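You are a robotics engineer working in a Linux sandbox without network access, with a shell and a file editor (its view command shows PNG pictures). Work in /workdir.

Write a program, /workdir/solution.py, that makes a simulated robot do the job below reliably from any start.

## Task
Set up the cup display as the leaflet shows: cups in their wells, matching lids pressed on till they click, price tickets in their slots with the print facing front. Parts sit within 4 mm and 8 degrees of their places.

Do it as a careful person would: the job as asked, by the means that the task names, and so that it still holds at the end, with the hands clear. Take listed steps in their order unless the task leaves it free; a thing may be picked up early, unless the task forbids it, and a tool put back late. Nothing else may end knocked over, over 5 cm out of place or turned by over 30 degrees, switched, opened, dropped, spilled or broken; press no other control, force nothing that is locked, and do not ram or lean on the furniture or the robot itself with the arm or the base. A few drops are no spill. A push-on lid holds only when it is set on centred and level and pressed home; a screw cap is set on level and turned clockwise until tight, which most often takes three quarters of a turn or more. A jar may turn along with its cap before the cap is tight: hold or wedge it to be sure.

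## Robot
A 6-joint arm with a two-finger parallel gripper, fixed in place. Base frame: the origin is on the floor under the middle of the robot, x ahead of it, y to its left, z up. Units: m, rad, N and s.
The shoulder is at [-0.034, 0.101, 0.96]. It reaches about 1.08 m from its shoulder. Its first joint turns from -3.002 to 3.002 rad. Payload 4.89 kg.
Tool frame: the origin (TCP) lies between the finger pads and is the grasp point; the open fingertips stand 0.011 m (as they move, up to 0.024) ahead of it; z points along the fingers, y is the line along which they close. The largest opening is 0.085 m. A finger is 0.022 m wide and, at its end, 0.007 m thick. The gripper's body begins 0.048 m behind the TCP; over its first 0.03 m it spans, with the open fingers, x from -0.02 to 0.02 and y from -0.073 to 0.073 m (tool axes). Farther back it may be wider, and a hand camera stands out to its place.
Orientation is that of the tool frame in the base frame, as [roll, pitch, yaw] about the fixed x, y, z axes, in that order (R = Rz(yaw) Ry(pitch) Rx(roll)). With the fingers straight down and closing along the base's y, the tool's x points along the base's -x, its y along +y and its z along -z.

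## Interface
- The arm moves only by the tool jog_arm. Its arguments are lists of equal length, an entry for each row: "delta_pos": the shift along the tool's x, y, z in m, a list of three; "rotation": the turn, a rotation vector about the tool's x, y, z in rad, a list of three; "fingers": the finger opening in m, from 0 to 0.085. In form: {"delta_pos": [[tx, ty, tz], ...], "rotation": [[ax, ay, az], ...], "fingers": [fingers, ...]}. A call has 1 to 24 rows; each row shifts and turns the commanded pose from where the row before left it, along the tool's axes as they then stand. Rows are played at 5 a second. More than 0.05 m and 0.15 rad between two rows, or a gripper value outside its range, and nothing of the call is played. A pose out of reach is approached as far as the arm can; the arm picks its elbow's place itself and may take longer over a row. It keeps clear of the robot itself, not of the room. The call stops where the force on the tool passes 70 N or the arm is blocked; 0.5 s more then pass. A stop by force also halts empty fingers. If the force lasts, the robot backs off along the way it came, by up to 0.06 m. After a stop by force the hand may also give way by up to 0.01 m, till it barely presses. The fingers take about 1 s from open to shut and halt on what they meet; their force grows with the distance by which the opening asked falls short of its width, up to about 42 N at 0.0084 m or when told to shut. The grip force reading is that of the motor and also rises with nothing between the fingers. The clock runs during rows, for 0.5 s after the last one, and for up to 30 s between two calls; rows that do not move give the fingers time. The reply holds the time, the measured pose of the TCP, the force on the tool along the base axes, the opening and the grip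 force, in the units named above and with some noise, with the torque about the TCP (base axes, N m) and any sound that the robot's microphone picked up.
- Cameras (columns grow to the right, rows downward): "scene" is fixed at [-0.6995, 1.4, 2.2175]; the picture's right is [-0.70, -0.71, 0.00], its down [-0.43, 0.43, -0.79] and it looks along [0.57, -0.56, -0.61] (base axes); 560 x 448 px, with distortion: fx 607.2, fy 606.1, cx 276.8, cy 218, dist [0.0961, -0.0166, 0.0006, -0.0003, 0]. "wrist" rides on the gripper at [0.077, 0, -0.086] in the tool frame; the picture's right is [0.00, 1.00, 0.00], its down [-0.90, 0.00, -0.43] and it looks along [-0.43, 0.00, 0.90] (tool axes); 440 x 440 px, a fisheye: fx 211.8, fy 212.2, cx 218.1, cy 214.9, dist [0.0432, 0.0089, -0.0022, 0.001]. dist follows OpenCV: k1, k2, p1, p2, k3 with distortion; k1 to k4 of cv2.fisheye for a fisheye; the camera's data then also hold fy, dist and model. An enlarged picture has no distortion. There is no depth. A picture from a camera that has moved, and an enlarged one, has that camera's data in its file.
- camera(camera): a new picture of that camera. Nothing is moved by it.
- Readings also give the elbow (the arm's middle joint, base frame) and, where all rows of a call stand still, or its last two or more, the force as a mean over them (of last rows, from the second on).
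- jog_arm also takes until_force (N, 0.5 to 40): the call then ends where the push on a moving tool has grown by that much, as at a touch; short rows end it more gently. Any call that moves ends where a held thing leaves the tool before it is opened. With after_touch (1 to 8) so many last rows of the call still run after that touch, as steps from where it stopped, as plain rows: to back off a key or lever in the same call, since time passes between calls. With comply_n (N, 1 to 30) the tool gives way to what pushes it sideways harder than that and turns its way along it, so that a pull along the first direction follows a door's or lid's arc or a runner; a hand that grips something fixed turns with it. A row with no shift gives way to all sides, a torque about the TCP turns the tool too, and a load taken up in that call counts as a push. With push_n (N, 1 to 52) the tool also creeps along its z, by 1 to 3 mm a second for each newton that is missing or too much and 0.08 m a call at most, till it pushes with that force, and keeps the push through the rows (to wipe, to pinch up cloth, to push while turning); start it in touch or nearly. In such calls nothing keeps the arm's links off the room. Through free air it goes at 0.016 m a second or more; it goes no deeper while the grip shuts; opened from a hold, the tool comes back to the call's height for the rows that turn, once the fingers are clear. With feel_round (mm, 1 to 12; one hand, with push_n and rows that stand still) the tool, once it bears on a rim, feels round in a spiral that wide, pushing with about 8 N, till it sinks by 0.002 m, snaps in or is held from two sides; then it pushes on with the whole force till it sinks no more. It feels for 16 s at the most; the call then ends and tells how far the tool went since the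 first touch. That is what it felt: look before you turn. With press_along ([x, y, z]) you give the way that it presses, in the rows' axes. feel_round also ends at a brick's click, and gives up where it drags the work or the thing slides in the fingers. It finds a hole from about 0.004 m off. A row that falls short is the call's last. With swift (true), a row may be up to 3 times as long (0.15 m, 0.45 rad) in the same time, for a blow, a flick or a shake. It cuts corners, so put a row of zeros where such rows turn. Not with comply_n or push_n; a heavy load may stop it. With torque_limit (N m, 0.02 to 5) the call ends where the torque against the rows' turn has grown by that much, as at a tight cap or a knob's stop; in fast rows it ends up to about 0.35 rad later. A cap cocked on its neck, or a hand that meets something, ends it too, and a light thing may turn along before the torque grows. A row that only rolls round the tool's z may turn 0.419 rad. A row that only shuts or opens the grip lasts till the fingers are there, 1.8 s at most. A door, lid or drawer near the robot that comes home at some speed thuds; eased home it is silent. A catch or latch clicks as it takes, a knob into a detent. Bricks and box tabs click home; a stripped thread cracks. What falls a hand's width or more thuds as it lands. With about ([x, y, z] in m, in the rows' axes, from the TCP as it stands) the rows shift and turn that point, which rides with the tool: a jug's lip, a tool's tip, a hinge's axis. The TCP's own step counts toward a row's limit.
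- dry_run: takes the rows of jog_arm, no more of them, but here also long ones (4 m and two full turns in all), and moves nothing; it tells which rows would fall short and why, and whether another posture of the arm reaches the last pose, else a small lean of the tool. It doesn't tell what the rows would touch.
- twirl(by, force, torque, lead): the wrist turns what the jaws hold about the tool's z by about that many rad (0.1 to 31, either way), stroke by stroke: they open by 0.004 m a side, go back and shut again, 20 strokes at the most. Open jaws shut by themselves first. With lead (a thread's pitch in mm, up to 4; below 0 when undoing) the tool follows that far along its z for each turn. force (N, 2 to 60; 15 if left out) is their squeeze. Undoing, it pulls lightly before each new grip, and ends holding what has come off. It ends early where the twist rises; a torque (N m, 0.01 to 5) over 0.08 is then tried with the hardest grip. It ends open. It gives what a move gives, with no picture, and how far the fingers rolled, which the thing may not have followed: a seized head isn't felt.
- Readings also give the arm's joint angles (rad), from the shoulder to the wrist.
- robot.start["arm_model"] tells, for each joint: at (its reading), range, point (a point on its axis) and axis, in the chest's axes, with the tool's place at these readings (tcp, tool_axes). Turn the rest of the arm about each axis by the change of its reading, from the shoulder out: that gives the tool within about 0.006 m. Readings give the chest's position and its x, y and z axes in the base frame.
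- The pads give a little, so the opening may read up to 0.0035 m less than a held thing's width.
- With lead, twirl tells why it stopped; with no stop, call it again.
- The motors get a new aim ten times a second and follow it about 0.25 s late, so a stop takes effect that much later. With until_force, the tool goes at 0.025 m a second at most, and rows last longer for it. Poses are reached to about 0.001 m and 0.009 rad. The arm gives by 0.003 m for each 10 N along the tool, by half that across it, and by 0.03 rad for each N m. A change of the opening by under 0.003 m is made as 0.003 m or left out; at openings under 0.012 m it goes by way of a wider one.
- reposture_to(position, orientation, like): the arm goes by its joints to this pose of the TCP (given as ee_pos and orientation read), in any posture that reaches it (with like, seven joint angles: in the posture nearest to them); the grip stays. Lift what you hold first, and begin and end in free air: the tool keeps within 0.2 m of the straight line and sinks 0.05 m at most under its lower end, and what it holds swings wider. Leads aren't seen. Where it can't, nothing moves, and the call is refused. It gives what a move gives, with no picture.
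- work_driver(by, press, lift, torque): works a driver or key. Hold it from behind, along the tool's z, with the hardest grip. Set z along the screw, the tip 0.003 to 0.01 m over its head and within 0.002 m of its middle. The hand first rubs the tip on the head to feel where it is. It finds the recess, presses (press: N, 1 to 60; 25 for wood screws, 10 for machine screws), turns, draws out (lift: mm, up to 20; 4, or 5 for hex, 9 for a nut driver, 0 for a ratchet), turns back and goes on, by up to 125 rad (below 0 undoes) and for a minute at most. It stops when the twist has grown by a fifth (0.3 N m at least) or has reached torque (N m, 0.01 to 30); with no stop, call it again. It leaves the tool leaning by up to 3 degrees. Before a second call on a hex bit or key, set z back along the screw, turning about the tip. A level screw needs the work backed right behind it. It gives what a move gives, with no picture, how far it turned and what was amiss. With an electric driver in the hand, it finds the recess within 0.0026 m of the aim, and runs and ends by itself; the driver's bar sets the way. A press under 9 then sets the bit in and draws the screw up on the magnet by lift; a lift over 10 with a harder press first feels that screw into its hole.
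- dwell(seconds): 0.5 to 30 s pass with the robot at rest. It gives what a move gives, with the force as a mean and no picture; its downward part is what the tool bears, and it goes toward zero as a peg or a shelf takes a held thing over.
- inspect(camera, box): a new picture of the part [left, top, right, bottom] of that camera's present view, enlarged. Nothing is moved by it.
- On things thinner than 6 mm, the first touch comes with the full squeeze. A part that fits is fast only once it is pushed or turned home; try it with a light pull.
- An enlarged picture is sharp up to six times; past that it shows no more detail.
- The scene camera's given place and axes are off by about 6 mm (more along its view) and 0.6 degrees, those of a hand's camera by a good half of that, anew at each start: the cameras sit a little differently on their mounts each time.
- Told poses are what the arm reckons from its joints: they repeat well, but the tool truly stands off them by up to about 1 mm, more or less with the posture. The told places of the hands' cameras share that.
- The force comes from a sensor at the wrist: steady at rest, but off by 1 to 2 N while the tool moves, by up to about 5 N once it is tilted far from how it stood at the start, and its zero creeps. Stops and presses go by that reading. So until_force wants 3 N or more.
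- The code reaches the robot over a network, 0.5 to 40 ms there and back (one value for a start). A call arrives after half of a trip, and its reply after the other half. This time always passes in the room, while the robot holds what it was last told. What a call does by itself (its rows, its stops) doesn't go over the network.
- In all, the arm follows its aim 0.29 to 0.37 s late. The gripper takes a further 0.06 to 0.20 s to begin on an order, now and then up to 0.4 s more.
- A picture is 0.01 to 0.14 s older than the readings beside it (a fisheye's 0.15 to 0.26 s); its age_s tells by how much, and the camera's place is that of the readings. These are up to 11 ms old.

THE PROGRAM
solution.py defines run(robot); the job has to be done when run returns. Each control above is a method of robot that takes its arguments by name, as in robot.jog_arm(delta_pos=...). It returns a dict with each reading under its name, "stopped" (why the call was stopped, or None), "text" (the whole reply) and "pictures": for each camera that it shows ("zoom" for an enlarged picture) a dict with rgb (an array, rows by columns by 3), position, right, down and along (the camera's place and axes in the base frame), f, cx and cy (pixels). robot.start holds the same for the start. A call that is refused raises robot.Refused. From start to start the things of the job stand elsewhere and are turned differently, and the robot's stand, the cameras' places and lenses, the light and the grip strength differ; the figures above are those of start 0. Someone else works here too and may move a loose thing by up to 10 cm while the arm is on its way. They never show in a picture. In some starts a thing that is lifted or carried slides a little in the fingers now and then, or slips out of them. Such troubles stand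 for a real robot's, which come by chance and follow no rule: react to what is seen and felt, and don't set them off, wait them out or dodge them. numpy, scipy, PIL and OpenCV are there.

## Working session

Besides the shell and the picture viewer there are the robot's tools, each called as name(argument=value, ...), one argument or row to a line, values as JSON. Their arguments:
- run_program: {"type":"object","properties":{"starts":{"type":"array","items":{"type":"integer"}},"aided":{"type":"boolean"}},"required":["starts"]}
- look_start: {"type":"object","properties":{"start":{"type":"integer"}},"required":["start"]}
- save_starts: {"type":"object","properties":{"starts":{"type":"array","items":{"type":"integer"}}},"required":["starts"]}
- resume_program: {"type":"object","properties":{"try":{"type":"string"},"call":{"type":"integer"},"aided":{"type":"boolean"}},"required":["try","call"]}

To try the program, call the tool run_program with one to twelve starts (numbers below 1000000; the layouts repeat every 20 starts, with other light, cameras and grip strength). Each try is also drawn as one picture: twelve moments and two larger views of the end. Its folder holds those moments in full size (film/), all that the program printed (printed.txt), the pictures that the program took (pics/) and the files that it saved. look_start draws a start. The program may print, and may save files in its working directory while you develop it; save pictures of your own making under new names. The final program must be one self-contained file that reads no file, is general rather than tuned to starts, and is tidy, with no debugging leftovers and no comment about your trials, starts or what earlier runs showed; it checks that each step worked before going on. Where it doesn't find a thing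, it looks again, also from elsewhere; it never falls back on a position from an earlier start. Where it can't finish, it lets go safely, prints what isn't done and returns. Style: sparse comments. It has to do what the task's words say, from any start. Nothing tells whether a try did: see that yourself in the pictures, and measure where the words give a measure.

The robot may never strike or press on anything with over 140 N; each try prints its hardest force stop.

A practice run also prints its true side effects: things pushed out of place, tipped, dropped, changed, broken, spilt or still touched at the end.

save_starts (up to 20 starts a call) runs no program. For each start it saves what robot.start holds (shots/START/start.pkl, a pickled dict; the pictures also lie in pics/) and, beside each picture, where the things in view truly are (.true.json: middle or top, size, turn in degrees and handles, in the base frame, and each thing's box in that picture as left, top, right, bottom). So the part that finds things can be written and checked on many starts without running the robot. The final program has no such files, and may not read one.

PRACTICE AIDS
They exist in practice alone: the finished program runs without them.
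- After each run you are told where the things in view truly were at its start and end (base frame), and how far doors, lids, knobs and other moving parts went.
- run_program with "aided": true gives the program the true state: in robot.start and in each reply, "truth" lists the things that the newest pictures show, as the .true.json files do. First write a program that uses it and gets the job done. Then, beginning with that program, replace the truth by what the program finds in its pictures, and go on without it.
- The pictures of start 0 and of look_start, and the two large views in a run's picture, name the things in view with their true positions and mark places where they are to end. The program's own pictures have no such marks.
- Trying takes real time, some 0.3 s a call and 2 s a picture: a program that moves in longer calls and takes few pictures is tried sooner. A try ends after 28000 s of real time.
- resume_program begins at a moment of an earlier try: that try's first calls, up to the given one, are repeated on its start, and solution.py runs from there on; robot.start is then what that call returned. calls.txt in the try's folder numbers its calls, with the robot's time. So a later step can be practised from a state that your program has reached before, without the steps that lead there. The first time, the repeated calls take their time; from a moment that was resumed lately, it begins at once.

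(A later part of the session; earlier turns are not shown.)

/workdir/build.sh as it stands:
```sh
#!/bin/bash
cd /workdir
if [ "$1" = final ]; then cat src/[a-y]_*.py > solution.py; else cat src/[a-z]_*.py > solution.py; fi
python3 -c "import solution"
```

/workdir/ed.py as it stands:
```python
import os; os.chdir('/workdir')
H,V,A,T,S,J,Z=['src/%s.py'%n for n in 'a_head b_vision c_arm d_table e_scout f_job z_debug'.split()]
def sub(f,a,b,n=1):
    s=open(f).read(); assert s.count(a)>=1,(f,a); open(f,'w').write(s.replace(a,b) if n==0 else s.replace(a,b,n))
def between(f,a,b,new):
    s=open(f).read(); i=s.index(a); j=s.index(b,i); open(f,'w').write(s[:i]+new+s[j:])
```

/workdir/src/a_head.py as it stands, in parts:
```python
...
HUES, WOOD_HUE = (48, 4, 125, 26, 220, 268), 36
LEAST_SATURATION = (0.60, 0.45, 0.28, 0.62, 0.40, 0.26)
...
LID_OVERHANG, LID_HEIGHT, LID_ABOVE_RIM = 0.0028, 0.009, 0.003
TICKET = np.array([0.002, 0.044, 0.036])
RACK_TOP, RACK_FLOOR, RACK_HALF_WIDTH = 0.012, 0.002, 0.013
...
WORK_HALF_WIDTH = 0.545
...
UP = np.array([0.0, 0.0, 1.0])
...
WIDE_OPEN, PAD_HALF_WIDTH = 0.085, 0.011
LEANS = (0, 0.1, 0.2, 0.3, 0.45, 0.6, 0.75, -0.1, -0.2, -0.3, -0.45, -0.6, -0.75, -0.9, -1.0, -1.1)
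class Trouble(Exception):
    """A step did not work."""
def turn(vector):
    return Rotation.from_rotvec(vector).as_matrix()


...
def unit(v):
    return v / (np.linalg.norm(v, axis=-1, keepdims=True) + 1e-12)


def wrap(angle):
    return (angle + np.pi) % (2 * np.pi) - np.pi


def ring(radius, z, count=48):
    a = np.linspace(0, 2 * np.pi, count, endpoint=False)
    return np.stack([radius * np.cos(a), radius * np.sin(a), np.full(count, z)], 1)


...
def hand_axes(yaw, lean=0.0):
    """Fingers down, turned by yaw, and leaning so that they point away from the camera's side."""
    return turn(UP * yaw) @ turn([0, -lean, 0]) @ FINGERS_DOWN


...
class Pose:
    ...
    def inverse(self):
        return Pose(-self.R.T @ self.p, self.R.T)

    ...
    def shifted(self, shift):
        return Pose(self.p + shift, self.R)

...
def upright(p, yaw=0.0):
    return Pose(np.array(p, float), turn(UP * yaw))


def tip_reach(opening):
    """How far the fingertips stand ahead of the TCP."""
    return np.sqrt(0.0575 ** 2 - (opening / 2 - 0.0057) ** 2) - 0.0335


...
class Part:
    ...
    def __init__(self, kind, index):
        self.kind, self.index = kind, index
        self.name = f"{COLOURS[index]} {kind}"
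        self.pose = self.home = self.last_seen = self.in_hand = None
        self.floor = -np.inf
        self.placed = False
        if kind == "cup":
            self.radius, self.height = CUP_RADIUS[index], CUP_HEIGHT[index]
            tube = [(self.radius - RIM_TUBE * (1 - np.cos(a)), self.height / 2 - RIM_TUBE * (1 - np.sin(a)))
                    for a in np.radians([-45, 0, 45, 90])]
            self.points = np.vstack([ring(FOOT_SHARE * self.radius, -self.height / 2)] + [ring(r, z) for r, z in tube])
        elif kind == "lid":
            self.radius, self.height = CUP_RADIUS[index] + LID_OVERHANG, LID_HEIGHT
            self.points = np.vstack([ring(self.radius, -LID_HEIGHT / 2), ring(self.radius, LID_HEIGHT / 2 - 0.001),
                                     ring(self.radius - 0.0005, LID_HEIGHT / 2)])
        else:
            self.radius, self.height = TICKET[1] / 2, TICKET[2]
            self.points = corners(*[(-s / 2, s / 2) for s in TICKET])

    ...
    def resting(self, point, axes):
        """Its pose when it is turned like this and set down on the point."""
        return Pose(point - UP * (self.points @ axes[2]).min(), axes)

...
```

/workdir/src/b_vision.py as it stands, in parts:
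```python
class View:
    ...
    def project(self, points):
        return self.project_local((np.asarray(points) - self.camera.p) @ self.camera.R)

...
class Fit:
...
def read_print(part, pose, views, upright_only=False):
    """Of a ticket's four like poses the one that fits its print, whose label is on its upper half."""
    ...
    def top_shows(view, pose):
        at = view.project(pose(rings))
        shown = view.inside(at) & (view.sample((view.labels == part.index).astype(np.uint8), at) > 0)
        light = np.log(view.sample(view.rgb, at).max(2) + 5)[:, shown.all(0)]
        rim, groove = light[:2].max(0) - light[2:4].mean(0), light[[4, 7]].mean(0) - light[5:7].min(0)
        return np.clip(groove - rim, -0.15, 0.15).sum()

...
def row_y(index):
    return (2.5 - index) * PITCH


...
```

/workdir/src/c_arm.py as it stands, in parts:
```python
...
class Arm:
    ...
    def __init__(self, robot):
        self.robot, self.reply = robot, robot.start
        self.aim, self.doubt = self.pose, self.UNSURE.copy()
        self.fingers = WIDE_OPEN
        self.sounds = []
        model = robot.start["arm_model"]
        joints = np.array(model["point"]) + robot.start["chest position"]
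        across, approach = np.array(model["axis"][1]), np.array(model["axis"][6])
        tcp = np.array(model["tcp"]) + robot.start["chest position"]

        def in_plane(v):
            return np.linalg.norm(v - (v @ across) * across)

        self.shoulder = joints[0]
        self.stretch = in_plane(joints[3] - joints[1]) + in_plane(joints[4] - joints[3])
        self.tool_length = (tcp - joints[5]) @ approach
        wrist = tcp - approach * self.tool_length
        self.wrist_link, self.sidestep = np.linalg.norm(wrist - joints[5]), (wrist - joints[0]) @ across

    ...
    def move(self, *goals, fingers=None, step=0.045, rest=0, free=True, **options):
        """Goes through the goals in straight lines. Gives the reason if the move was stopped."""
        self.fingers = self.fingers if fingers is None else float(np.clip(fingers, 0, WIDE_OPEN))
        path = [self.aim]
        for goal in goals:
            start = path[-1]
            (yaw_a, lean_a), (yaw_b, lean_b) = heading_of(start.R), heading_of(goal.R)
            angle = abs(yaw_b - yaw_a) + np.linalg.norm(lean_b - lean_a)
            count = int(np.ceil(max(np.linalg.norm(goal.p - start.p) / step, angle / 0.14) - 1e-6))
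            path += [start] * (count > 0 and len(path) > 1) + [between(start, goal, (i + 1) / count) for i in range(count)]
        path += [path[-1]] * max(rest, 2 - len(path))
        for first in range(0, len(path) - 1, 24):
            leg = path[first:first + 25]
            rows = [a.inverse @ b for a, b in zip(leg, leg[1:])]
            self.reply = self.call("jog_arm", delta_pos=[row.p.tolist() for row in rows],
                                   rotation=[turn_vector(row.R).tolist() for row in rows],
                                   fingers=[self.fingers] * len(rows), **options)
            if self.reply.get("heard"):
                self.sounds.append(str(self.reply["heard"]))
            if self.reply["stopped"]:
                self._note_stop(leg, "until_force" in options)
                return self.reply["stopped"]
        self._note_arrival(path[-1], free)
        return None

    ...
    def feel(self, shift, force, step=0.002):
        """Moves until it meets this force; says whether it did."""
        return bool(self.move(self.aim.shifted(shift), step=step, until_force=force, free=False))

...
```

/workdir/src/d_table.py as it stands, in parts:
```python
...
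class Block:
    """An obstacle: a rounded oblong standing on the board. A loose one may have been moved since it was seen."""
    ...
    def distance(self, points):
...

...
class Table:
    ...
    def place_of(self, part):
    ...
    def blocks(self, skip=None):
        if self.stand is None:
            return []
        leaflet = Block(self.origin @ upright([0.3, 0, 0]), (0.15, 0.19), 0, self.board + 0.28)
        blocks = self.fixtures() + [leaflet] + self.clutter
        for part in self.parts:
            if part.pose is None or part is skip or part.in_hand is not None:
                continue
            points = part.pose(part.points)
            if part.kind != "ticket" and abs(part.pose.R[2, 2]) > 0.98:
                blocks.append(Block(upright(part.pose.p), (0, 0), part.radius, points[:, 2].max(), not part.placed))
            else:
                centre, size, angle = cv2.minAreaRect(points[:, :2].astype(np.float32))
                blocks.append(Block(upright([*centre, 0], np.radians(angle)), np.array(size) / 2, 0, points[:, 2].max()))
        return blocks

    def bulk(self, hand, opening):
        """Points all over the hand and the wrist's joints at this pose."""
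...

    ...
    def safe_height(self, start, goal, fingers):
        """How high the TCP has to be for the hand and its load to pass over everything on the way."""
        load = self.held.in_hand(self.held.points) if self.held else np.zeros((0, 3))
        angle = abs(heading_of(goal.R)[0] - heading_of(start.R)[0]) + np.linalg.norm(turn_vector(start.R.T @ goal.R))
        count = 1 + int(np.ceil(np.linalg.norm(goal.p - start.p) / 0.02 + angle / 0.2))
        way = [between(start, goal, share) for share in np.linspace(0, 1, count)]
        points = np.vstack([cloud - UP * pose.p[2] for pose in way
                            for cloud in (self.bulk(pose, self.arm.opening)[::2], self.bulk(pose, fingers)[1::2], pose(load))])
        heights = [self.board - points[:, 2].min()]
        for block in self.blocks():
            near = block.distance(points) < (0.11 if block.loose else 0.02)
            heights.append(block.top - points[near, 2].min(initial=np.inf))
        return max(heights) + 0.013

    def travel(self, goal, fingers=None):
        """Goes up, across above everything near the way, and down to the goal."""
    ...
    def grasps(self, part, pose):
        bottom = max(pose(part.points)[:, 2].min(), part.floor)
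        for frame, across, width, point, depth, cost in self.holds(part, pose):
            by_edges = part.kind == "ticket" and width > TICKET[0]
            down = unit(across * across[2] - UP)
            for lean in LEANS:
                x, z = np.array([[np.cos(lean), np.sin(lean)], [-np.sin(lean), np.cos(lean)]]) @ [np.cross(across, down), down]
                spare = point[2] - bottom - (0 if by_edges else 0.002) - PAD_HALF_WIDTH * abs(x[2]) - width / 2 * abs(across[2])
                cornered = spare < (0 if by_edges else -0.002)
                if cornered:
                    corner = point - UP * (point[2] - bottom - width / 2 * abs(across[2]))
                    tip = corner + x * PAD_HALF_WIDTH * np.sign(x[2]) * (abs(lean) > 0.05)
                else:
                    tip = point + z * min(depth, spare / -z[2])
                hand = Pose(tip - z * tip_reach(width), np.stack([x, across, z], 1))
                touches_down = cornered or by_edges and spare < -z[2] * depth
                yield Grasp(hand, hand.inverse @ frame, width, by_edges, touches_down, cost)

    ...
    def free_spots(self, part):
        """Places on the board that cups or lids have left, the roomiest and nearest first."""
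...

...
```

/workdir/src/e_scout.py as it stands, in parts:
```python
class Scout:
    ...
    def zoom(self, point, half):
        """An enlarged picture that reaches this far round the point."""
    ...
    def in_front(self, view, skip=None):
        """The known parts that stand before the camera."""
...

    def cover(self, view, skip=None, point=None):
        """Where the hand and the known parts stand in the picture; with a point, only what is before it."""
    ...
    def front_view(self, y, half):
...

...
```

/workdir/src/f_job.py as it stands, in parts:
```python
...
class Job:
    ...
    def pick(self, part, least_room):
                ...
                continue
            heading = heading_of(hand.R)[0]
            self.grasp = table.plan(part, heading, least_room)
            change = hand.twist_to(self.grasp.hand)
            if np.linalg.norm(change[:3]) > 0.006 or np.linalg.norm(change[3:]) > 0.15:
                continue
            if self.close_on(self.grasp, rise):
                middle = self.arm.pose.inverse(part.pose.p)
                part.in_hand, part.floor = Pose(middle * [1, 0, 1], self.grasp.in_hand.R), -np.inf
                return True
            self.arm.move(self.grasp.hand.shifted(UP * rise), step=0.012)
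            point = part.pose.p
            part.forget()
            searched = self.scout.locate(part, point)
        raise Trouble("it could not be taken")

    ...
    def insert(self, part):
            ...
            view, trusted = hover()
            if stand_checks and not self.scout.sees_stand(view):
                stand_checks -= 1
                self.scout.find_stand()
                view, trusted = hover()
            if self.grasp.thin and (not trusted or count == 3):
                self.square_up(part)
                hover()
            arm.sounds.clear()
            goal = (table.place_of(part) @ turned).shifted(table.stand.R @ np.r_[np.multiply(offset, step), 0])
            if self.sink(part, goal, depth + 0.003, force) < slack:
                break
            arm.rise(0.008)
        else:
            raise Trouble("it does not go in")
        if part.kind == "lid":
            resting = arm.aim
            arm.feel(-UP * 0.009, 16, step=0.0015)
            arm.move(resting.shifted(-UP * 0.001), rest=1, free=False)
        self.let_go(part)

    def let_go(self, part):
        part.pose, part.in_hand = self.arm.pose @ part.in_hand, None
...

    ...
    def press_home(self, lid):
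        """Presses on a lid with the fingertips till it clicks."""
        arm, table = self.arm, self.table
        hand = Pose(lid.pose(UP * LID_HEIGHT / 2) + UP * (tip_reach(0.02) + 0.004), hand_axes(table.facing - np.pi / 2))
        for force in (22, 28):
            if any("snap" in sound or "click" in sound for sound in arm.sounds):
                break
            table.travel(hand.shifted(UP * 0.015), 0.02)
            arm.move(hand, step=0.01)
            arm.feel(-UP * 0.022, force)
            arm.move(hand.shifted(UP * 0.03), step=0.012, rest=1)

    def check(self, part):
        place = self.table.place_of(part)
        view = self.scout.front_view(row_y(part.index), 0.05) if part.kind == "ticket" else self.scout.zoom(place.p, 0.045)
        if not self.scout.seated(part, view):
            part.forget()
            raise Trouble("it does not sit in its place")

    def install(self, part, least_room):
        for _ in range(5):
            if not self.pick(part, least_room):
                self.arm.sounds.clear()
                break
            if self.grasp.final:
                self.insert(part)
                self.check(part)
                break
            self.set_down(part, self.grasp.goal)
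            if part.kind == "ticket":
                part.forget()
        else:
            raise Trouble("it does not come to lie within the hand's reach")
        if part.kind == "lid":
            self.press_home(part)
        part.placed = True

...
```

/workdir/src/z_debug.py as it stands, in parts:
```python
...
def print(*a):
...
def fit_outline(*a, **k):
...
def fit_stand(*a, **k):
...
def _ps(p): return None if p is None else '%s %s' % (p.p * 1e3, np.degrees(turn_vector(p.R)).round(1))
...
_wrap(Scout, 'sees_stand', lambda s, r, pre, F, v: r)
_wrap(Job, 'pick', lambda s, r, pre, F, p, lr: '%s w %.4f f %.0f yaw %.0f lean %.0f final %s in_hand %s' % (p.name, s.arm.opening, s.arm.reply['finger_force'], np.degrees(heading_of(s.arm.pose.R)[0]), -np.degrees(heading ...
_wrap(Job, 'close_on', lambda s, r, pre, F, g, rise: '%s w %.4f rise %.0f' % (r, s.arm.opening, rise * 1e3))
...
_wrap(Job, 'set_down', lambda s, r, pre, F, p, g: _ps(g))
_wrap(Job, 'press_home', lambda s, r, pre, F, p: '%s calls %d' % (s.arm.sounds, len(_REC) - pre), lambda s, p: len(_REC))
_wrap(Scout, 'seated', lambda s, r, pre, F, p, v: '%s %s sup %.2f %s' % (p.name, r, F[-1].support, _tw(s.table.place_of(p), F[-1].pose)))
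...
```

View /workdir/runs/019_start49/film.png

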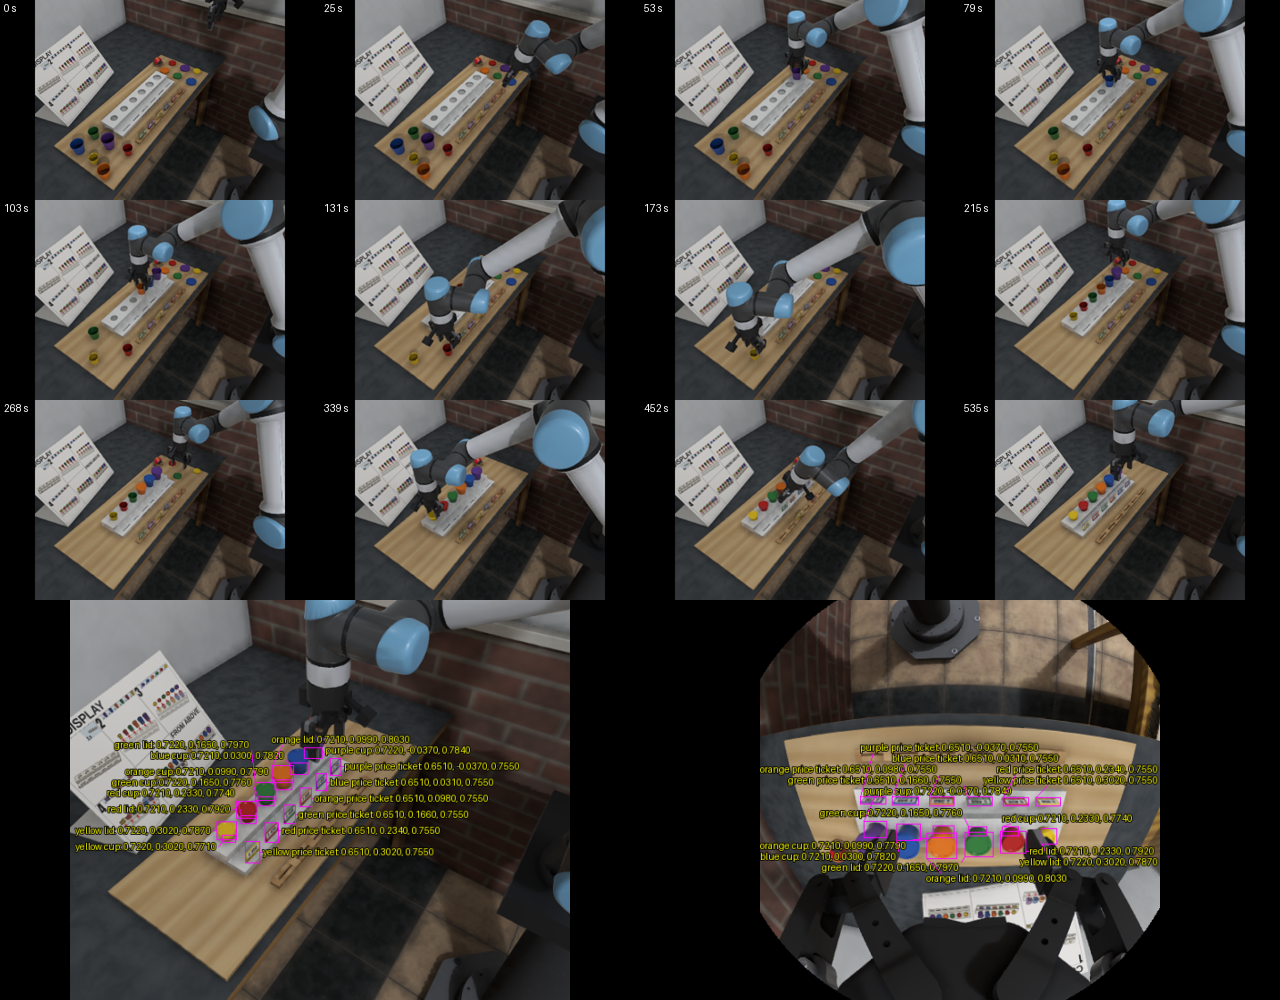

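```bash
cd /workdir && for s in 40 42 49; do echo == $s; grep -n -B4 -A14 "cut short" runs/019_start$s/log.txt | cut -c1-220; done; echo; grep -H "confirm.*False\|sees_stand False\|search\|square_up" runs/019_start4*/log.txt | cut -c1-200
```

```text
== 40
122-  [254 418s] confirm green ticket True sup [1.0] [467.15 295.1  753.5 ] [ 0. -0. -0.]
123-  [257 424s] close_on True w 0.0020 rise 45
124-  [257 424s] pick green ticket w 0.0020 f 32 yaw -90 lean -0 final True in_hand [-0.36 -0.   30.3 ] [-127.3 -127.3    0. ]
125-   ! 258 424.9 [0.496, 0.2507, 0.8109] stopped in row 4: the held thing left the tool; the commande None
126:>> green ticket: the way was cut short: stopped in row 4: the held thing left the tool; the commanded pose is now the measured one
127-  [268 442s] locate green ticket at [471.26 297.95 748.72] True sup [0.89, 1.0, 0.87, -0.92] [466.95 294.53 753.58] [ 0.  -0.   0.5]
128-  [268 442s] search green ticket [466.95 294.53 753.58] [ 0.  -0.   0.5]
129-  [270 444s] confirm green ticket True sup [1.0] [466.81 294.34 753.47] [ 0.  -0.1  0.5]
130-  [273 450s] close_on True w 0.0020 rise 49
131-  [273 450s] pick green ticket w 0.0020 f 32 yaw -90 lean 0 final True in_hand [ 0.2   0.   29.63] [-127.3 -127.3    0. ]
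132-  [275 453s] weigh_grip True w 0.0020 sup [] change [ 0.08 -0.3  -0.  ] [ 0. -0. -0.]
133-  [275 453s] sees_stand True
134-  [278 458s] sink short -0.4 off [0.25 0.08] F [-0.2, 1.0, 1.1]
135-  [282 466s] seated green ticket True sup 0.98 [ 1.25  0.08 -0.07] [ 0.1  0.8 -0.1]
136-  [284 470s] confirm red ticket True sup [1.0] [466.81  34.2  753.42] [ 0.1 -0.1  0.1]
137-  [287 476s] close_on True w 0.0020 rise 45
138-  [287 476s] pick red ticket w 0.0020 f 32 yaw -90 lean -0 final True in_hand [ 0.27 -0.   30.38] [-127.3 -127.3    0.1]
139-  [289 480s] weigh_grip True w 0.0020 sup [] change [-0.16 -0.2   0.  ] [-0. -0. -0.]
140-  [289 480s] sees_stand True
== 42
126-  [268 429s] confirm green ticket True sup [0.92] [616.75 344.3  754.05] [0.  0.1 0.1]
127-  [271 435s] close_on True w 0.0020 rise 45
128-  [271 435s] pick green ticket w 0.0020 f 32 yaw -90 lean -0 final True in_hand [ 0.25  0.   30.45] [-127.3 -127.3    0. ]
129-   ! 272 436.4 [0.6585, 0.2807, 0.8128] stopped in row 5: the held thing left the tool; the commande None
130:>> green ticket: the way was cut short: stopped in row 5: the held thing left the tool; the commanded pose is now the measured one
131-  [282 453s] locate green ticket at [625.51 350.2  749.28] True sup [0.84, 0.96, 0.88, -0.9] [616.5  344.92 754.14] [ 0.  -0.   0.1]
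132-  [282 453s] search green ticket [616.5  344.92 754.14] [ 0.  -0.   0.1]
133-  [284 455s] confirm green ticket True sup [1.0] [616.66 344.31 753.95] [0.1 0.2 0. ]
134-  [288 462s] close_on True w 0.0020 rise 49
135-  [288 462s] pick green ticket w 0.0020 f 33 yaw -90 lean -0 final True in_hand [ 0.25  0.   29.25] [-127.3 -127.3    0.1]
136-  [290 465s] weigh_grip True w 0.0020 sup [] change [0.  0.1 0. ] [-0.  0.  0.]
137-  [290 465s] sees_stand True
138-  [295 472s] sink short -0.9 off [ 0.04 -0.68] F [1.3, 0.3, 0.7]
139-  [299 480s] seated green ticket True sup 0.95 [ 0.16  0.14 -1.  ] [-0.1  0.  -0. ]
140-  [301 484s] confirm red ticket True sup [1.0] [616.65  83.4  753.99] [0.  0.1 0.2]
141-  [304 489s] close_on True w 0.0020 rise 45
142-  [304 489s] pick red ticket w 0.0020 f 32 yaw -90 lean -0 final True in_hand [ 0.3  -0.   30.31] [-127.3 -127.3    0.1]
143-  [306 493s] weigh_grip True w 0.0020 sup [] change [-0.08  0.1   0.  ] [-0.  0. -0.]
144-  [306 493s] sees_stand True
== 49
138-  [302 482s] confirm yellow ticket True sup [1.0] [566.9  163.77 753.93] [ 0.  -0.1  0.1]
139-  [305 487s] close_on True w 0.0019 rise 45
140-  [305 487s] pick yellow ticket w 0.0019 f 36 yaw -90 lean 0 final True in_hand [ 0.03  0.   30.47] [-127.3 -127.3    0. ]
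141-   ! 306 487.8 [0.5752, 0.1773, 0.8353] stopped in row 4: the held thing left the tool; the commande None
142:>> yellow ticket: the way was cut short: stopped in row 4: the held thing left the tool; the commanded pose is now the measured one
143-  [316 504s] locate yellow ticket at [578.14 162.78 749.2 ] True sup [0.92, 1.0, 0.92, -0.93] [566.9  163.81 754.02] [ 0.  -0.   0.4]
144-  [316 504s] search yellow ticket [566.9  163.81 754.02] [ 0.  -0.   0.4]
145-  [318 506s] confirm yellow ticket True sup [1.0] [566.6  163.36 754.01] [ 0.  -0.1  0.2]
146-  [321 512s] close_on True w 0.0019 rise 45
147-  [321 512s] pick yellow ticket w 0.0019 f 35 yaw -90 lean 0 final True in_hand [-0.01 -0.   29.89] [-127.3 -127.3    0. ]
148-  [323 515s] weigh_grip True w 0.0019 sup [] change [ 0.57 -0.2  -0.  ] [-0. -0.  0.]
149-  [323 515s] sees_stand True
150-  [328 521s] sink short -0.4 off [-0.42 -0.17] F [0.5, -0.2, 0.2]
151-  [332 528s] seated yellow ticket True sup 1.00 [ 0.09 -0.12 -1.46] [ 0.   0.1 -0.2]
152-  [334 530s] sees_stand True
153-  [334 530s] seated yellow lid True sup 0.97 [ 0.64  0.57 -0.55] [-0.  -0.9 -0. ]
154-  [334 530s] seated red lid True sup 0.97 [ 0.93 -0.23 -0.09] [-0.1 -0.8  0. ]
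155-  [334 530s] seated yellow ticket True sup 0.99 [ 0.61 -0.03 -1.73] [-0.1  0.3 -0.3]
156-  [334 530s] seated red ticket True sup 0.98 [ 0.65  0.19 -1.34] [0.2 0.4 0.1]

runs/019_start40/log.txt:  [268 442s] search green ticket [466.95 294.53 753.58] [ 0.  -0.   0.5]
runs/019_start42/log.txt:  [225 353s] square_up w 0.0020
runs/019_start42/log.txt:  [282 453s] search green ticket [616.5  344.92 754.14] [ 0.  -0.   0.1]
runs/019_start48/log.txt:  [313 506s] sees_stand False
runs/019_start49/log.txt:  [316 504s] search yellow ticket [566.9  163.81 754.02] [ 0.  -0.   0.4]
```

```bash
cd /workdir && cat > t26.py <<'EOF'
import re,glob,sys,numpy as np
for f in sorted(glob.glob(sys.argv[1]+'/log.txt')):
    L=open(f).read()
    sv={m[0]:np.array([int(m[1]),int(m[2])]) for m in re.findall(r'(\w\w):\[ *(-?\d+) +(-?\d+)\]',L)}
    seen=set(); out=[]
    for m in re.finditer(r'confirm (\w+) (\w+) (True|False) sup (\[.*?\]) \[ *(-?[\d.]+) +(-?[\d.]+)',L):
        k=m[1][0]+m[2][0]
        if k in seen or k not in sv: continue
        seen.add(k)
        d=np.linalg.norm(sv[k]-[float(m[5]),float(m[6])])
        if d>6 or m[3]=='False': out.append('%s %s %.0f'%(k,m[3],d))
    print(f.split('/')[1],len(sv),out, 'slips',re.findall(r'>> (\w+ \w+): (?:the way was cut|it has left)',L))
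EOF
python3 t26.py 'runs/01[0-49]_*'; grep -B6 -A6 "sees_stand False" runs/019_start48/log.txt | cut -c1-200
```

```text
012_start1 17 ['rt False 1'] slips []
012_start8 18 ['pt False 1', 'ot False 2', 'rt False 2'] slips []
012_start9 17 [] slips []
013_start0 18 ['gt False 1'] slips []
013_start10 18 ['yt False 1'] slips ['purple ticket']
013_start14 18 ['pt False 1', 'gt False 1'] slips []
013_start16 18 ['ot False 1', 'yt False 1'] slips []
013_start17 0 [] slips []
013_start6 18 ['yt False 2'] slips []
013_start8 18 ['gt False 1', 'rt False 1', 'yt False 1'] slips []
013_start9 18 ['gt False 1'] slips []
014_start17 18 [] slips []
014_start18 17 [] slips []
014_start19 18 [] slips ['orange ticket']
014_start21 18 [] slips ['orange ticket', 'orange ticket']
014_start22 18 [] slips []
014_start23 18 [] slips []
014_start24 18 [] slips []
014_start25 18 [] slips []
019_start40 18 [] slips ['green ticket']
019_start41 18 [] slips []
019_start42 18 [] slips ['green ticket']
019_start43 18 [] slips []
019_start44 18 [] slips []
019_start45 18 [] slips []
019_start46 18 [] slips []
019_start47 18 [] slips []
019_start48 18 ['yc True 71'] slips []
019_start49 18 [] slips ['yellow ticket']
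  [309 502s] seated red ticket True sup 1.00 [ 0.42 -0.09 -1.27] [ 0.1  0.3 -0. ]
  [311 504s] sees_stand True
  [311 504s] seated green lid True sup 1.00 [ 0.01  1.02 -0.08] [ 0.1 -0.5 -0. ]
  [311 504s] seated orange lid True sup 0.99 [-0.24  1.22 -0.32] [-0.1 -0.6 -0. ]
  [311 504s] seated green ticket True sup 1.00 [ 0.52  0.55 -0.89] [-0.1  0.2 -0.3]
  [311 504s] seated orange ticket True sup 1.00 [ 0.45  0.71 -1.13] [ 0.1  0.3 -0. ]
  [313 506s] sees_stand False
     fit_stand [672.22  82.71 734.82] [ 0.1 -0.4  0. ] sup 0.98
  [326 526s] seated blue lid True sup 0.92 [0.12 0.54 0.18] [ 0.1 -0.1  0. ]
  [326 526s] seated purple lid True sup 0.81 [0.52 0.5  0.23] [-0.1 -0.  -0. ]
  [326 526s] seated blue ticket True sup 1.00 [ 0.38 -0.08 -0.46] [ 0.   0.2 -0.2]
  [326 526s] seated purple ticket True sup 1.00 [ 0.61 -0.27 -0.32] [0.  0.4 0.1]
>> The display is set up.
```

```bash
cd /workdir && grep -h "press_home" runs/01[2-9]_*/log.txt | sed 's/.*press_home//' | sort | uniq -c | sort -rn; cat src/[a-y]_*.py > tmp/all.py; awk 'length>120 {print FILENAME":"FNR": "length}' src/[a-y]_*.py | wc -l; awk 'length>120 {print FILENAME":"FNR": "$0}' src/[a-y]_*.py
python3 - <<'EOF'
import ast,re,collections
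s=open('/workdir/tmp/all.py').read(); t=ast.parse(s)
names=set()
for n in ast.walk(t):
    if isinstance(n,(ast.FunctionDef,ast.ClassDef)): names.add(n.name)
    if isinstance(n,ast.Name): names.add(n.id)
    if isinstance(n,ast.Attribute) and isinstance(n.ctx,ast.Store): names.add(n.attr)
    if isinstance(n,ast.arg): names.add(n.arg)
    if isinstance(n,ast.alias): names.add(n.asname or n.name)
print([n for n in names if len(re.findall(r'\b'+n+r'\b',s))<2])
EOF
```

```text
    249  ['snap'] calls 0
     10  ['snap'] calls 4
      1  [] calls 8
26
src/b_vision.py:83:             distances = [distance(WOOD_HUE, -0.05, 0.56)] + [distance(h, low, 1) for h, low in zip(HUES, LEAST_SATURATION)]
src/b_vision.py:92:         hulls = [cv2.convexHull(cv2.findNonZero(mask * (patches == i))) for i in np.flatnonzero(areas > 30e-6 * scale ** 2)]
src/b_vision.py:96:         """Offset along each normal, and strength, of the best edge: any change of colour, or a rise in a given image."""
src/b_vision.py:202:                 gradient = np.stack([((view.project(world + 1e-5 * e) - at) * normals).sum(1) for e in np.eye(3)], 1) / 1e-5
src/b_vision.py:220:     """The best of several fits. Seen from above, a standing ticket's edges lie so close that it is tried from several places."""
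src/b_vision.py:231:     return np.mean([fit_outline(part, pose, [view], [0.0007] * 3 + [0.002] * 3, hidden=[mask], reaches=(4, 2.5, 2)).support
src/b_vision.py:339:     rings = np.stack([ring(part.radius - inset / 1000, LID_HEIGHT / 2) for inset in (0.8, 1.4, 2.6, 3.2, 3.8, 5, 5.6, 7)])
src/b_vision.py:349:     score = sum(height ** 3 * top_shows(view, pose if height > 0 else pose @ over) for view, height in zip(views, heights))
src/c_arm.py:67:                 and abs(yaw - bearing) < 2.75 and abs(yaw) < 2.9 and abs(pose.R[:, 2] @ unit(bend - forearm_end)) < 0.92)
src/c_arm.py:78:             path += [start] * (count > 0 and len(path) > 1) + [between(start, goal, (i + 1) / count) for i in range(count)]
src/d_table.py:20:         return point[2] < self.top and 0 < self.distance(point + 0.003 * unit(eye - point)) < self.distance(point) - 0.0003
src/d_table.py:112:         return tiers + [Block(upright(ticket.home.p, ticket.home.yaw), (RACK_HALF_WIDTH, 0.042), 0, self.board + RACK_TOP)
src/d_table.py:134:                 blocks.append(Block(upright([*centre, 0], np.radians(angle)), np.array(size) / 2, 0, points[:, 2].max()))
src/d_table.py:144:         return self.arm.reaches(hand) and abs(self.origin.inverse(self.bulk(hand, WIDE_OPEN))[:, 1]).max() < WORK_HALF_WIDTH
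src/d_table.py:165:                             for cloud in (self.bulk(pose, self.arm.opening)[::2], self.bulk(pose, fingers)[1::2], pose(load))])
src/d_table.py:206:                     yield pose, sign * pose.R[:, line], TICKET[line], pose.p + offset * pose.R[:, along], 0.008, 4 + 20 * abs(offset)
src/d_table.py:214:                 x, z = np.array([[np.cos(lean), np.sin(lean)], [-np.sin(lean), np.cos(lean)]]) @ [np.cross(across, down), down]
src/d_table.py:215:                 spare = point[2] - bottom - (0 if by_edges else 0.002) - PAD_HALF_WIDTH * abs(x[2]) - width / 2 * abs(across[2])
src/d_table.py:301:         poses += [part.resting(spot, turn(UP * yaw) @ axes) for yaw in (0, np.pi / 2, -np.pi / 2) for spot in self.free_spots(part)]
src/e_scout.py:86:         stand, mount, support = fit_stand(views, table.stand, self.mount, (6, 9, 5, 3, 2), calibrate, wells, hidden, leads)
src/e_scout.py:134:         alike = [other for other in self.in_front(view, part) if abs(wrap(np.radians(HUES[other.index] - HUES[part.index]))) < 0.9]
src/e_scout.py:191:         seeing, blobs = [view for view, blob in zip(views, blobs) if blob is not None], [b for b in blobs if b is not None]
src/e_scout.py:259:         spread = (0.001, 0.003, 0.003, 0.1, 0.03, 0.02) if part.kind == "ticket" else (0.002, 0.002, 0.001, 0.02, 0.02, 0.002)
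src/f_job.py:97:         arm.move(hand.shifted(UP * max(arm.aim.p[2] - hand.p[2] - 0.004, 0)), fingers=self.grasp.slack, rest=2, free=False)
src/f_job.py:107:         if not arm.move(Pose(np.r_[above.p[:2], arm.aim.p[2]], above.R)) and not arm.move(above, step=0.004, until_force=force):
src/f_job.py:175:         view = self.scout.front_view(row_y(part.index), 0.05) if part.kind == "ticket" else self.scout.zoom(place.p, 0.045)
['__call__', 'getattr', '__matmul__', 'reversed', 'str', 'run', 'tuple', 'map', 'Exception']
```

```bash
cd /workdir && grep -l "press_home \[\] " runs/01[2-9]_*/log.txt; f=$(grep -l "press_home \[\] " runs/01[2-9]_*/log.txt | head -1); grep -B22 -A3 "press_home \[\] " $f | cut -c1-190; echo; grep -l "press_home \['snap'\] calls 4" runs/01[2-9]_*/log.txt; f=$(grep -l "press_home \['snap'\] calls 4" runs/01[2-9]_*/log.txt | tail -1);  grep -B6 "press_home \['snap'\] calls 4" $f | cut -c1-190 | head -30
```

```text
runs/018_start11/log.txt
  [348 612s] locate red lid at [799.3  137.64 792.94] True sup [0.17, 0.97, 0.82, 0.52, 0.97, 0.51, 0.82, -0.97, -0.94, -0.55, -0.97, -0.53, -0.94] [797.52 135.47 792.6 ] [ 83.3 -16.   55.8]
  [348 612s] locate red lid at [832.39 114.89 750.51] True sup [0.17, 0.97, 0.82, 0.52, 0.97, 0.51, 0.82, -0.97, -0.94, -0.55, -0.97, -0.53, -0.94] [797.52 135.47 792.6 ] [ 83.3 -16.   55.8]
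  [348 612s] search red lid [797.52 135.47 792.6 ] [ 83.3 -16.   55.8]
>> red lid: the hand has no room to take it
  [350 617s] confirm yellow lid True sup [1.0] [ 597.58 -247.62  739.65] [-0.  -0.  -0.2]
  [353 624s] close_on True w 0.0420 rise 66
  [353 624s] pick yellow lid w 0.0420 f 22 yaw -100 lean 0 final True in_hand [ 0.56  0.   18.95] [127.3 127.3   0. ]
>> yellow lid: INJECTED drop at 0.26
  [366 647s] locate yellow lid at [639.39 -96.35 750.51] True sup [0.94, 0.92, 0.93, -0.93] [ 644.27 -102.31  740.04] [ 0.  -0.   0.7]
  [366 647s] search yellow lid [ 644.27 -102.31  740.04] [ 0.  -0.   0.7]
  [368 649s] confirm yellow lid True sup [0.95] [ 644.   -103.1   739.74] [ 0.  -0.   0.8]
  [371 656s] close_on True w 0.0420 rise 60
  [371 656s] pick yellow lid w 0.0420 f 22 yaw -100 lean -0 final True in_hand [ 0.14  0.   19.36] [-127.3 -127.3    0. ]
  [373 660s] weigh_grip True w 0.0420 sup [0.99, 0.99] change [ 0.11  1.04 -0.14] [-0.1 -0.6 -0. ]
  [373 660s] sees_stand True
  [376 665s] sink short 0.4 off [ 0.34 -0.21] F [0.6, 0.1, 2.4]
   ! 377 666.7 [0.7724, 0.3004, 0.8086]  snap
  [381 671s] seated yellow lid True sup 1.00 [-0.01  0.32 -0.78] [-0.5 -0.2 -0. ]
  [381 671s] press_home ['snap'] calls 0
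  [388 684s] locate green lid at [771.32 165.21 800.23] True sup [0.87, 0.87, 0.86, 0.87, 0.87, 0.39, 0.87, -0.88, -0.88, -0.9, -0.91, -0.89, -0.42, -0.9] [771.39 166.96 799.32] [ -0.  -0. 1
  [388 684s] search green lid [771.39 166.96 799.32] [ -0.  -0. 112.]
  logerr pick AttributeError("'NoneType' object has no attribute 'final'")
  [396 700s] press_home [] calls 8
>> red lid: the hand has no room to take it
>> red lid: the hand has no room to take it
>> red lid: the hand has no room to take it

runs/015_start3/log.txt
runs/016_start3/log.txt
runs/016_start5/log.txt
runs/017_start4/log.txt
runs/018_start29/log.txt
  [163 269s] pick purple lid w 0.0592 f 18 yaw -40 lean -0 final True in_hand [ 0.71 -0.   15.69] [-127.3 -127.3    0. ]
  [165 272s] weigh_grip True w 0.0592 sup [0.98, 0.98] change [0.13 0.06 0.05] [ 0.1 -0.6 -0. ]
  [165 272s] sees_stand True
  [169 277s] sink short 0.9 off [-0.01 -0.09] F [-0.5, 0.5, 1.4]
  [174 284s] seated purple lid True sup 0.97 [-0.45  0.18  0.72] [-0.4 -0.1  0. ]
   ! 177 288.9 [0.7218, -0.0384, 0.842] stopped in row 10: the force on the tool changed by as much  snap
  [178 290s] press_home ['snap'] calls 4
```

```bash
cd /workdir && cp -r src old/src_019 && cat > tmp/ed1.py <<'EOF'
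import sys; sys.path.insert(0,'/workdir')
from ed import *
# click bookkeeping
sub(A,"        self.sounds = []\n","        self.clicked = False\n")
sub(A,'''            if self.reply.get("heard"):
                self.sounds.append(str(self.reply["heard"]))
''','''            self.clicked |= any(sound in str(self.reply.get("heard")) for sound in ("snap", "click"))
''')
sub(H,"        self.placed = False\n        if kind","        self.placed = self.snapped = False\n        if kind")
sub(J,'''                part.in_hand, part.floor = Pose(middle * [1, 0, 1], self.grasp.in_hand.R), -np.inf
''','''                part.in_hand = Pose(middle * [1, 0, 1], self.grasp.in_hand.R)
                part.floor, part.snapped = -np.inf, False
''')
sub(J,"            arm.sounds.clear()\n            goal","            arm.clicked = False\n            goal")
sub(J,'''            arm.move(resting.shifted(-UP * 0.001), rest=1, free=False)
        self.let_go(part)
''','''            arm.move(resting.shifted(-UP * 0.001), rest=1, free=False)
        self.let_go(part)
        part.snapped = arm.clicked
''')
between(J,'        """Presses on a lid with the fingertips till it clicks."""','    def check(self','''        """Presses on a lid with the fingertips, unless it has clicked already."""
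        arm, table = self.arm, self.table
        top = lid.pose(UP * LID_HEIGHT / 2)
        hand = Pose(top + UP * (tip_reach(0.02) + 0.004), hand_axes(table.facing - np.pi / 2))
        for force in (22, 28):
            if not lid.snapped:
                table.travel(hand.shifted(UP * 0.015), 0.02)
                arm.clicked = False
                arm.move(hand, step=0.01)
                arm.feel(-UP * 0.022, force)
                arm.move(hand.shifted(UP * 0.03), step=0.012, rest=1)
                lid.snapped = arm.clicked
        if not lid.snapped:
            raise Trouble("it does not click")

''')
sub(J,"                self.arm.sounds.clear()\n","")
sub(Z,"(s.arm.sounds, len(_REC) - pre)","(p.snapped, len(_REC) - pre)")
sub(Z,"s.grasp.final, _ps(p.in_hand))","s.grasp and s.grasp.final, _ps(p.in_hand))")

# long lines
sub(V,'''            distances = [distance(WOOD_HUE, -0.05, 0.56)] + [distance(h, low, 1) for h, low in zip(HUES, LEAST_SATURATION)]
''','''            distances = [distance(WOOD_HUE, -0.05, 0.56)]
            distances += [distance(shade, low, 1) for shade, low in zip(HUES, LEAST_SATURATION)]
''')
sub(V,'''        hulls = [cv2.convexHull(cv2.findNonZero(mask * (patches == i))) for i in np.flatnonzero(areas > 30e-6 * scale ** 2)]
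''','''        large = np.flatnonzero(areas > 30e-6 * scale ** 2)
        hulls = [cv2.convexHull(cv2.findNonZero(mask * (patches == i))) for i in large]
''')
sub(V,"Offset along each normal, and strength, of the best edge: any change of colour, or a rise in a given image.","Offset and strength of the best edge along each normal: a change of colour, or a rise in a given image.")
sub(V,'''                gradient = np.stack([((view.project(world + 1e-5 * e) - at) * normals).sum(1) for e in np.eye(3)], 1) / 1e-5
''','''                moves = [view.project(world + 1e-5 * axis) - at for axis in np.eye(3)]
                gradient = np.stack([(move * normals).sum(1) for move in moves], 1) / 1e-5
''')
sub(V,"The best of several fits. Seen from above, a standing ticket's edges lie so close that it is tried from several places.","The best of several fits. A standing ticket, whose edges lie close, is tried from several places.")
sub(V,'''    return np.mean([fit_outline(part, pose, [view], [0.0007] * 3 + [0.002] * 3, hidden=[mask], reaches=(4, 2.5, 2)).support
''','''    spread = [0.0007] * 3 + [0.002] * 3
    return np.mean([fit_outline(part, pose, [view], spread, hidden=[mask], reaches=(4, 2.5, 2)).support
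''')
sub(V,'''    rings = np.stack([ring(part.radius - inset / 1000, LID_HEIGHT / 2) for inset in (0.8, 1.4, 2.6, 3.2, 3.8, 5, 5.6, 7)])
''','''    insets = np.array([0.8, 1.4, 2.6, 3.2, 3.8, 5, 5.6, 7]) / 1000
    rings = np.stack([ring(part.radius - inset, LID_HEIGHT / 2) for inset in insets])
''')
sub(V,'''    score = sum(height ** 3 * top_shows(view, pose if height > 0 else pose @ over) for view, height in zip(views, heights))
''','''    score = sum(height ** 3 * top_shows(view, pose if height > 0 else pose @ over)
                for view, height in zip(views, heights))
''')
sub(A,'''                and abs(yaw - bearing) < 2.75 and abs(yaw) < 2.9 and abs(pose.R[:, 2] @ unit(bend - forearm_end)) < 0.92)
''','''                and abs(yaw - bearing) < 2.75 and abs(yaw) < 2.9
                and abs(pose.R[:, 2] @ unit(bend - forearm_end)) < 0.92)
''')
sub(A,'''            path += [start] * (count > 0 and len(path) > 1) + [between(start, goal, (i + 1) / count) for i in range(count)]
''','''            if count and len(path) > 1:
                path.append(start)  # a still row keeps the corner from being cut
            path += [between(start, goal, (i + 1) / count) for i in range(count)]
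''')
sub(T,'''        return point[2] < self.top and 0 < self.distance(point + 0.003 * unit(eye - point)) < self.distance(point) - 0.0003
''','''        nearer = point + 0.003 * unit(eye - point)
        return point[2] < self.top and 0 < self.distance(nearer) < self.distance(point) - 0.0003
''')
sub(T,'''        return tiers + [Block(upright(ticket.home.p, ticket.home.yaw), (RACK_HALF_WIDTH, 0.042), 0, self.board + RACK_TOP)
                        for ticket in self.tickets if ticket.home]
''','''        rack = [Block(upright(ticket.home.p, ticket.home.yaw), (RACK_HALF_WIDTH, 0.042), 0, self.board + RACK_TOP)
                for ticket in self.tickets if ticket.home]
        return tiers + rack
''')
sub(T,'''            if part.kind != "ticket" and abs(part.pose.R[2, 2]) > 0.98:
                blocks.append(Block(upright(part.pose.p), (0, 0), part.radius, points[:, 2].max(), not part.placed))
''','''            top = points[:, 2].max()
            if part.kind != "ticket" and abs(part.pose.R[2, 2]) > 0.98:
                blocks.append(Block(upright(part.pose.p), (0, 0), part.radius, top, not part.placed))
''')
sub(T,"np.array(size) / 2, 0, points[:, 2].max()))","np.array(size) / 2, 0, top))")
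sub(T,'''        return self.arm.reaches(hand) and abs(self.origin.inverse(self.bulk(hand, WIDE_OPEN))[:, 1]).max() < WORK_HALF_WIDTH
''','''        sideways = self.origin.inverse(self.bulk(hand, WIDE_OPEN))[:, 1]
        return self.arm.reaches(hand) and abs(sideways).max() < WORK_HALF_WIDTH
''')
sub(T,'''        points = np.vstack([cloud - UP * pose.p[2] for pose in way
                            for cloud in (self.bulk(pose, self.arm.opening)[::2], self.bulk(pose, fingers)[1::2], pose(load))])
''','''        points = np.vstack([cloud - UP * pose.p[2] for pose in way for cloud in (
            self.bulk(pose, self.arm.opening)[::2], self.bulk(pose, fingers)[1::2], pose(load))])
''')
sub(T,'''                    yield pose, sign * pose.R[:, line], TICKET[line], pose.p + offset * pose.R[:, along], 0.008, 4 + 20 * abs(offset)
''','''                    point = pose.p + offset * pose.R[:, along]
                    yield pose, sign * pose.R[:, line], TICKET[line], point, 0.008, 4 + 20 * abs(offset)
''')
sub(T,'''            down = unit(across * across[2] - UP)
            for lean in LEANS:
                x, z = np.array([[np.cos(lean), np.sin(lean)], [-np.sin(lean), np.cos(lean)]]) @ [np.cross(across, down), down]
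                spare = point[2] - bottom - (0 if by_edges else 0.002) - PAD_HALF_WIDTH * abs(x[2]) - width / 2 * abs(across[2])
''','''            down = unit(across * across[2] - UP)
            side = np.cross(across, down)
            clear = point[2] - bottom - width / 2 * abs(across[2])
            for lean in LEANS:
                x, z = np.cos(lean) * side + np.sin(lean) * down, np.cos(lean) * down - np.sin(lean) * side
                spare = clear - (0 if by_edges else 0.002) - PAD_HALF_WIDTH * abs(x[2])
''')
sub(T,'''                    corner = point - UP * (point[2] - bottom - width / 2 * abs(across[2]))
                    tip = corner + x * PAD_HALF_WIDTH * np.sign(x[2]) * (abs(lean) > 0.05)
''','''                    tip = point - UP * clear + x * PAD_HALF_WIDTH * np.sign(x[2]) * (abs(lean) > 0.05)
''')
sub(T,'''        poses += [part.resting(spot, turn(UP * yaw) @ axes) for yaw in (0, np.pi / 2, -np.pi / 2) for spot in self.free_spots(part)]
''','''        poses += [part.resting(spot, turn(UP * yaw) @ axes)
                  for yaw, spot in product((0, np.pi / 2, -np.pi / 2), self.free_spots(part))]
''')
sub(S,'''        stand, mount, support = fit_stand(views, table.stand, self.mount, (6, 9, 5, 3, 2), calibrate, wells, hidden, leads)
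''','''        reaches = (6, 9, 5, 3, 2)
        stand, mount, support = fit_stand(views, table.stand, self.mount, reaches, calibrate, wells, hidden, leads)
''')
sub(S,'''        alike = [other for other in self.in_front(view, part) if abs(wrap(np.radians(HUES[other.index] - HUES[part.index]))) < 0.9]
''','''        alike = [other for other in self.in_front(view, part)
                 if abs(wrap(np.radians(HUES[other.index] - HUES[part.index]))) < 0.9]
''')
sub(S,'''        seeing, blobs = [view for view, blob in zip(views, blobs) if blob is not None], [b for b in blobs if b is not None]
''','''        seeing = [view for view, blob in zip(views, blobs) if blob is not None]
        blobs = [blob for blob in blobs if blob is not None]
''')
sub(S,'''        spread = (0.001, 0.003, 0.003, 0.1, 0.03, 0.02) if part.kind == "ticket" else (0.002, 0.002, 0.001, 0.02, 0.02, 0.002)
        fit = fit_outline(part, place, [view], spread, place.R, hidden=[self.cover(view, part, place.p)],
                          reaches=(10, 7, 4, 2.5, 2), by_colour=part.kind == "ticket")
        pose = read_print(part, fit.pose, [view]) if part.kind == "ticket" else fit.pose
''','''        ticket = part.kind == "ticket"
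        spread = (0.001, 0.003, 0.003, 0.1, 0.03, 0.02) if ticket else (0.002, 0.002, 0.001, 0.02, 0.02, 0.002)
        fit = fit_outline(part, place, [view], spread, place.R, hidden=[self.cover(view, part, place.p)],
                          reaches=(10, 7, 4, 2.5, 2), by_colour=ticket)
        pose = read_print(part, fit.pose, [view]) if ticket else fit.pose
''')
sub(J,'''        arm.move(hand.shifted(UP * max(arm.aim.p[2] - hand.p[2] - 0.004, 0)), fingers=self.grasp.slack, rest=2, free=False)
''','''        above = hand.shifted(UP * max(arm.aim.p[2] - hand.p[2] - 0.004, 0))
        arm.move(above, fingers=self.grasp.slack, rest=2, free=False)
''')
sub(J,'''        if not arm.move(Pose(np.r_[above.p[:2], arm.aim.p[2]], above.R)) and not arm.move(above, step=0.004, until_force=force):
''','''        over = Pose(np.r_[above.p[:2], arm.aim.p[2]], above.R)
        if not arm.move(over) and not arm.move(above, step=0.004, until_force=force):
''')
sub(J,'''        place = self.table.place_of(part)
        view = self.scout.front_view(row_y(part.index), 0.05) if part.kind == "ticket" else self.scout.zoom(place.p, 0.045)
''','''        if part.kind == "ticket":
            view = self.scout.front_view(row_y(part.index), 0.05)
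        else:
            view = self.scout.zoom(self.table.place_of(part).p, 0.045)
''')
EOF
python3 tmp/ed1.py && ./build.sh && awk 'length>120 {print FILENAME":"FNR": "$0}' src/[a-y]_*.py; diff old/src_019/f_job.py src/f_job.py | head -90
```

```text
39c39,40
<                 part.in_hand, part.floor = Pose(middle * [1, 0, 1], self.grasp.in_hand.R), -np.inf
---
>                 part.in_hand = Pose(middle * [1, 0, 1], self.grasp.in_hand.R)
>                 part.floor, part.snapped = -np.inf, False
97c98,99
<         arm.move(hand.shifted(UP * max(arm.aim.p[2] - hand.p[2] - 0.004, 0)), fingers=self.grasp.slack, rest=2, free=False)
---
>         above = hand.shifted(UP * max(arm.aim.p[2] - hand.p[2] - 0.004, 0))
>         arm.move(above, fingers=self.grasp.slack, rest=2, free=False)
107c109,110
<         if not arm.move(Pose(np.r_[above.p[:2], arm.aim.p[2]], above.R)) and not arm.move(above, step=0.004, until_force=force):
---
>         over = Pose(np.r_[above.p[:2], arm.aim.p[2]], above.R)
>         if not arm.move(over) and not arm.move(above, step=0.004, until_force=force):
136c139
<             arm.sounds.clear()
---
>             arm.clicked = False
147a151
>         part.snapped = arm.clicked
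162c166
<         """Presses on a lid with the fingertips till it clicks."""
---
>         """Presses on a lid with the fingertips, unless it has clicked already."""
164c168,169
<         hand = Pose(lid.pose(UP * LID_HEIGHT / 2) + UP * (tip_reach(0.02) + 0.004), hand_axes(table.facing - np.pi / 2))
---
>         top = lid.pose(UP * LID_HEIGHT / 2)
>         hand = Pose(top + UP * (tip_reach(0.02) + 0.004), hand_axes(table.facing - np.pi / 2))
166,171c171,179
<             if any("snap" in sound or "click" in sound for sound in arm.sounds):
<                 break
<             table.travel(hand.shifted(UP * 0.015), 0.02)
<             arm.move(hand, step=0.01)
<             arm.feel(-UP * 0.022, force)
<             arm.move(hand.shifted(UP * 0.03), step=0.012, rest=1)
---
>             if not lid.snapped:
>                 table.travel(hand.shifted(UP * 0.015), 0.02)
>                 arm.clicked = False
>                 arm.move(hand, step=0.01)
>                 arm.feel(-UP * 0.022, force)
>                 arm.move(hand.shifted(UP * 0.03), step=0.012, rest=1)
>                 lid.snapped = arm.clicked
>         if not lid.snapped:
>             raise Trouble("it does not click")
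174,175c182,185
<         place = self.table.place_of(part)
<         view = self.scout.front_view(row_y(part.index), 0.05) if part.kind == "ticket" else self.scout.zoom(place.p, 0.045)
---
>         if part.kind == "ticket":
>             view = self.scout.front_view(row_y(part.index), 0.05)
>         else:
>             view = self.scout.zoom(self.table.place_of(part).p, 0.045)
183d192
<                 self.arm.sounds.clear()
```

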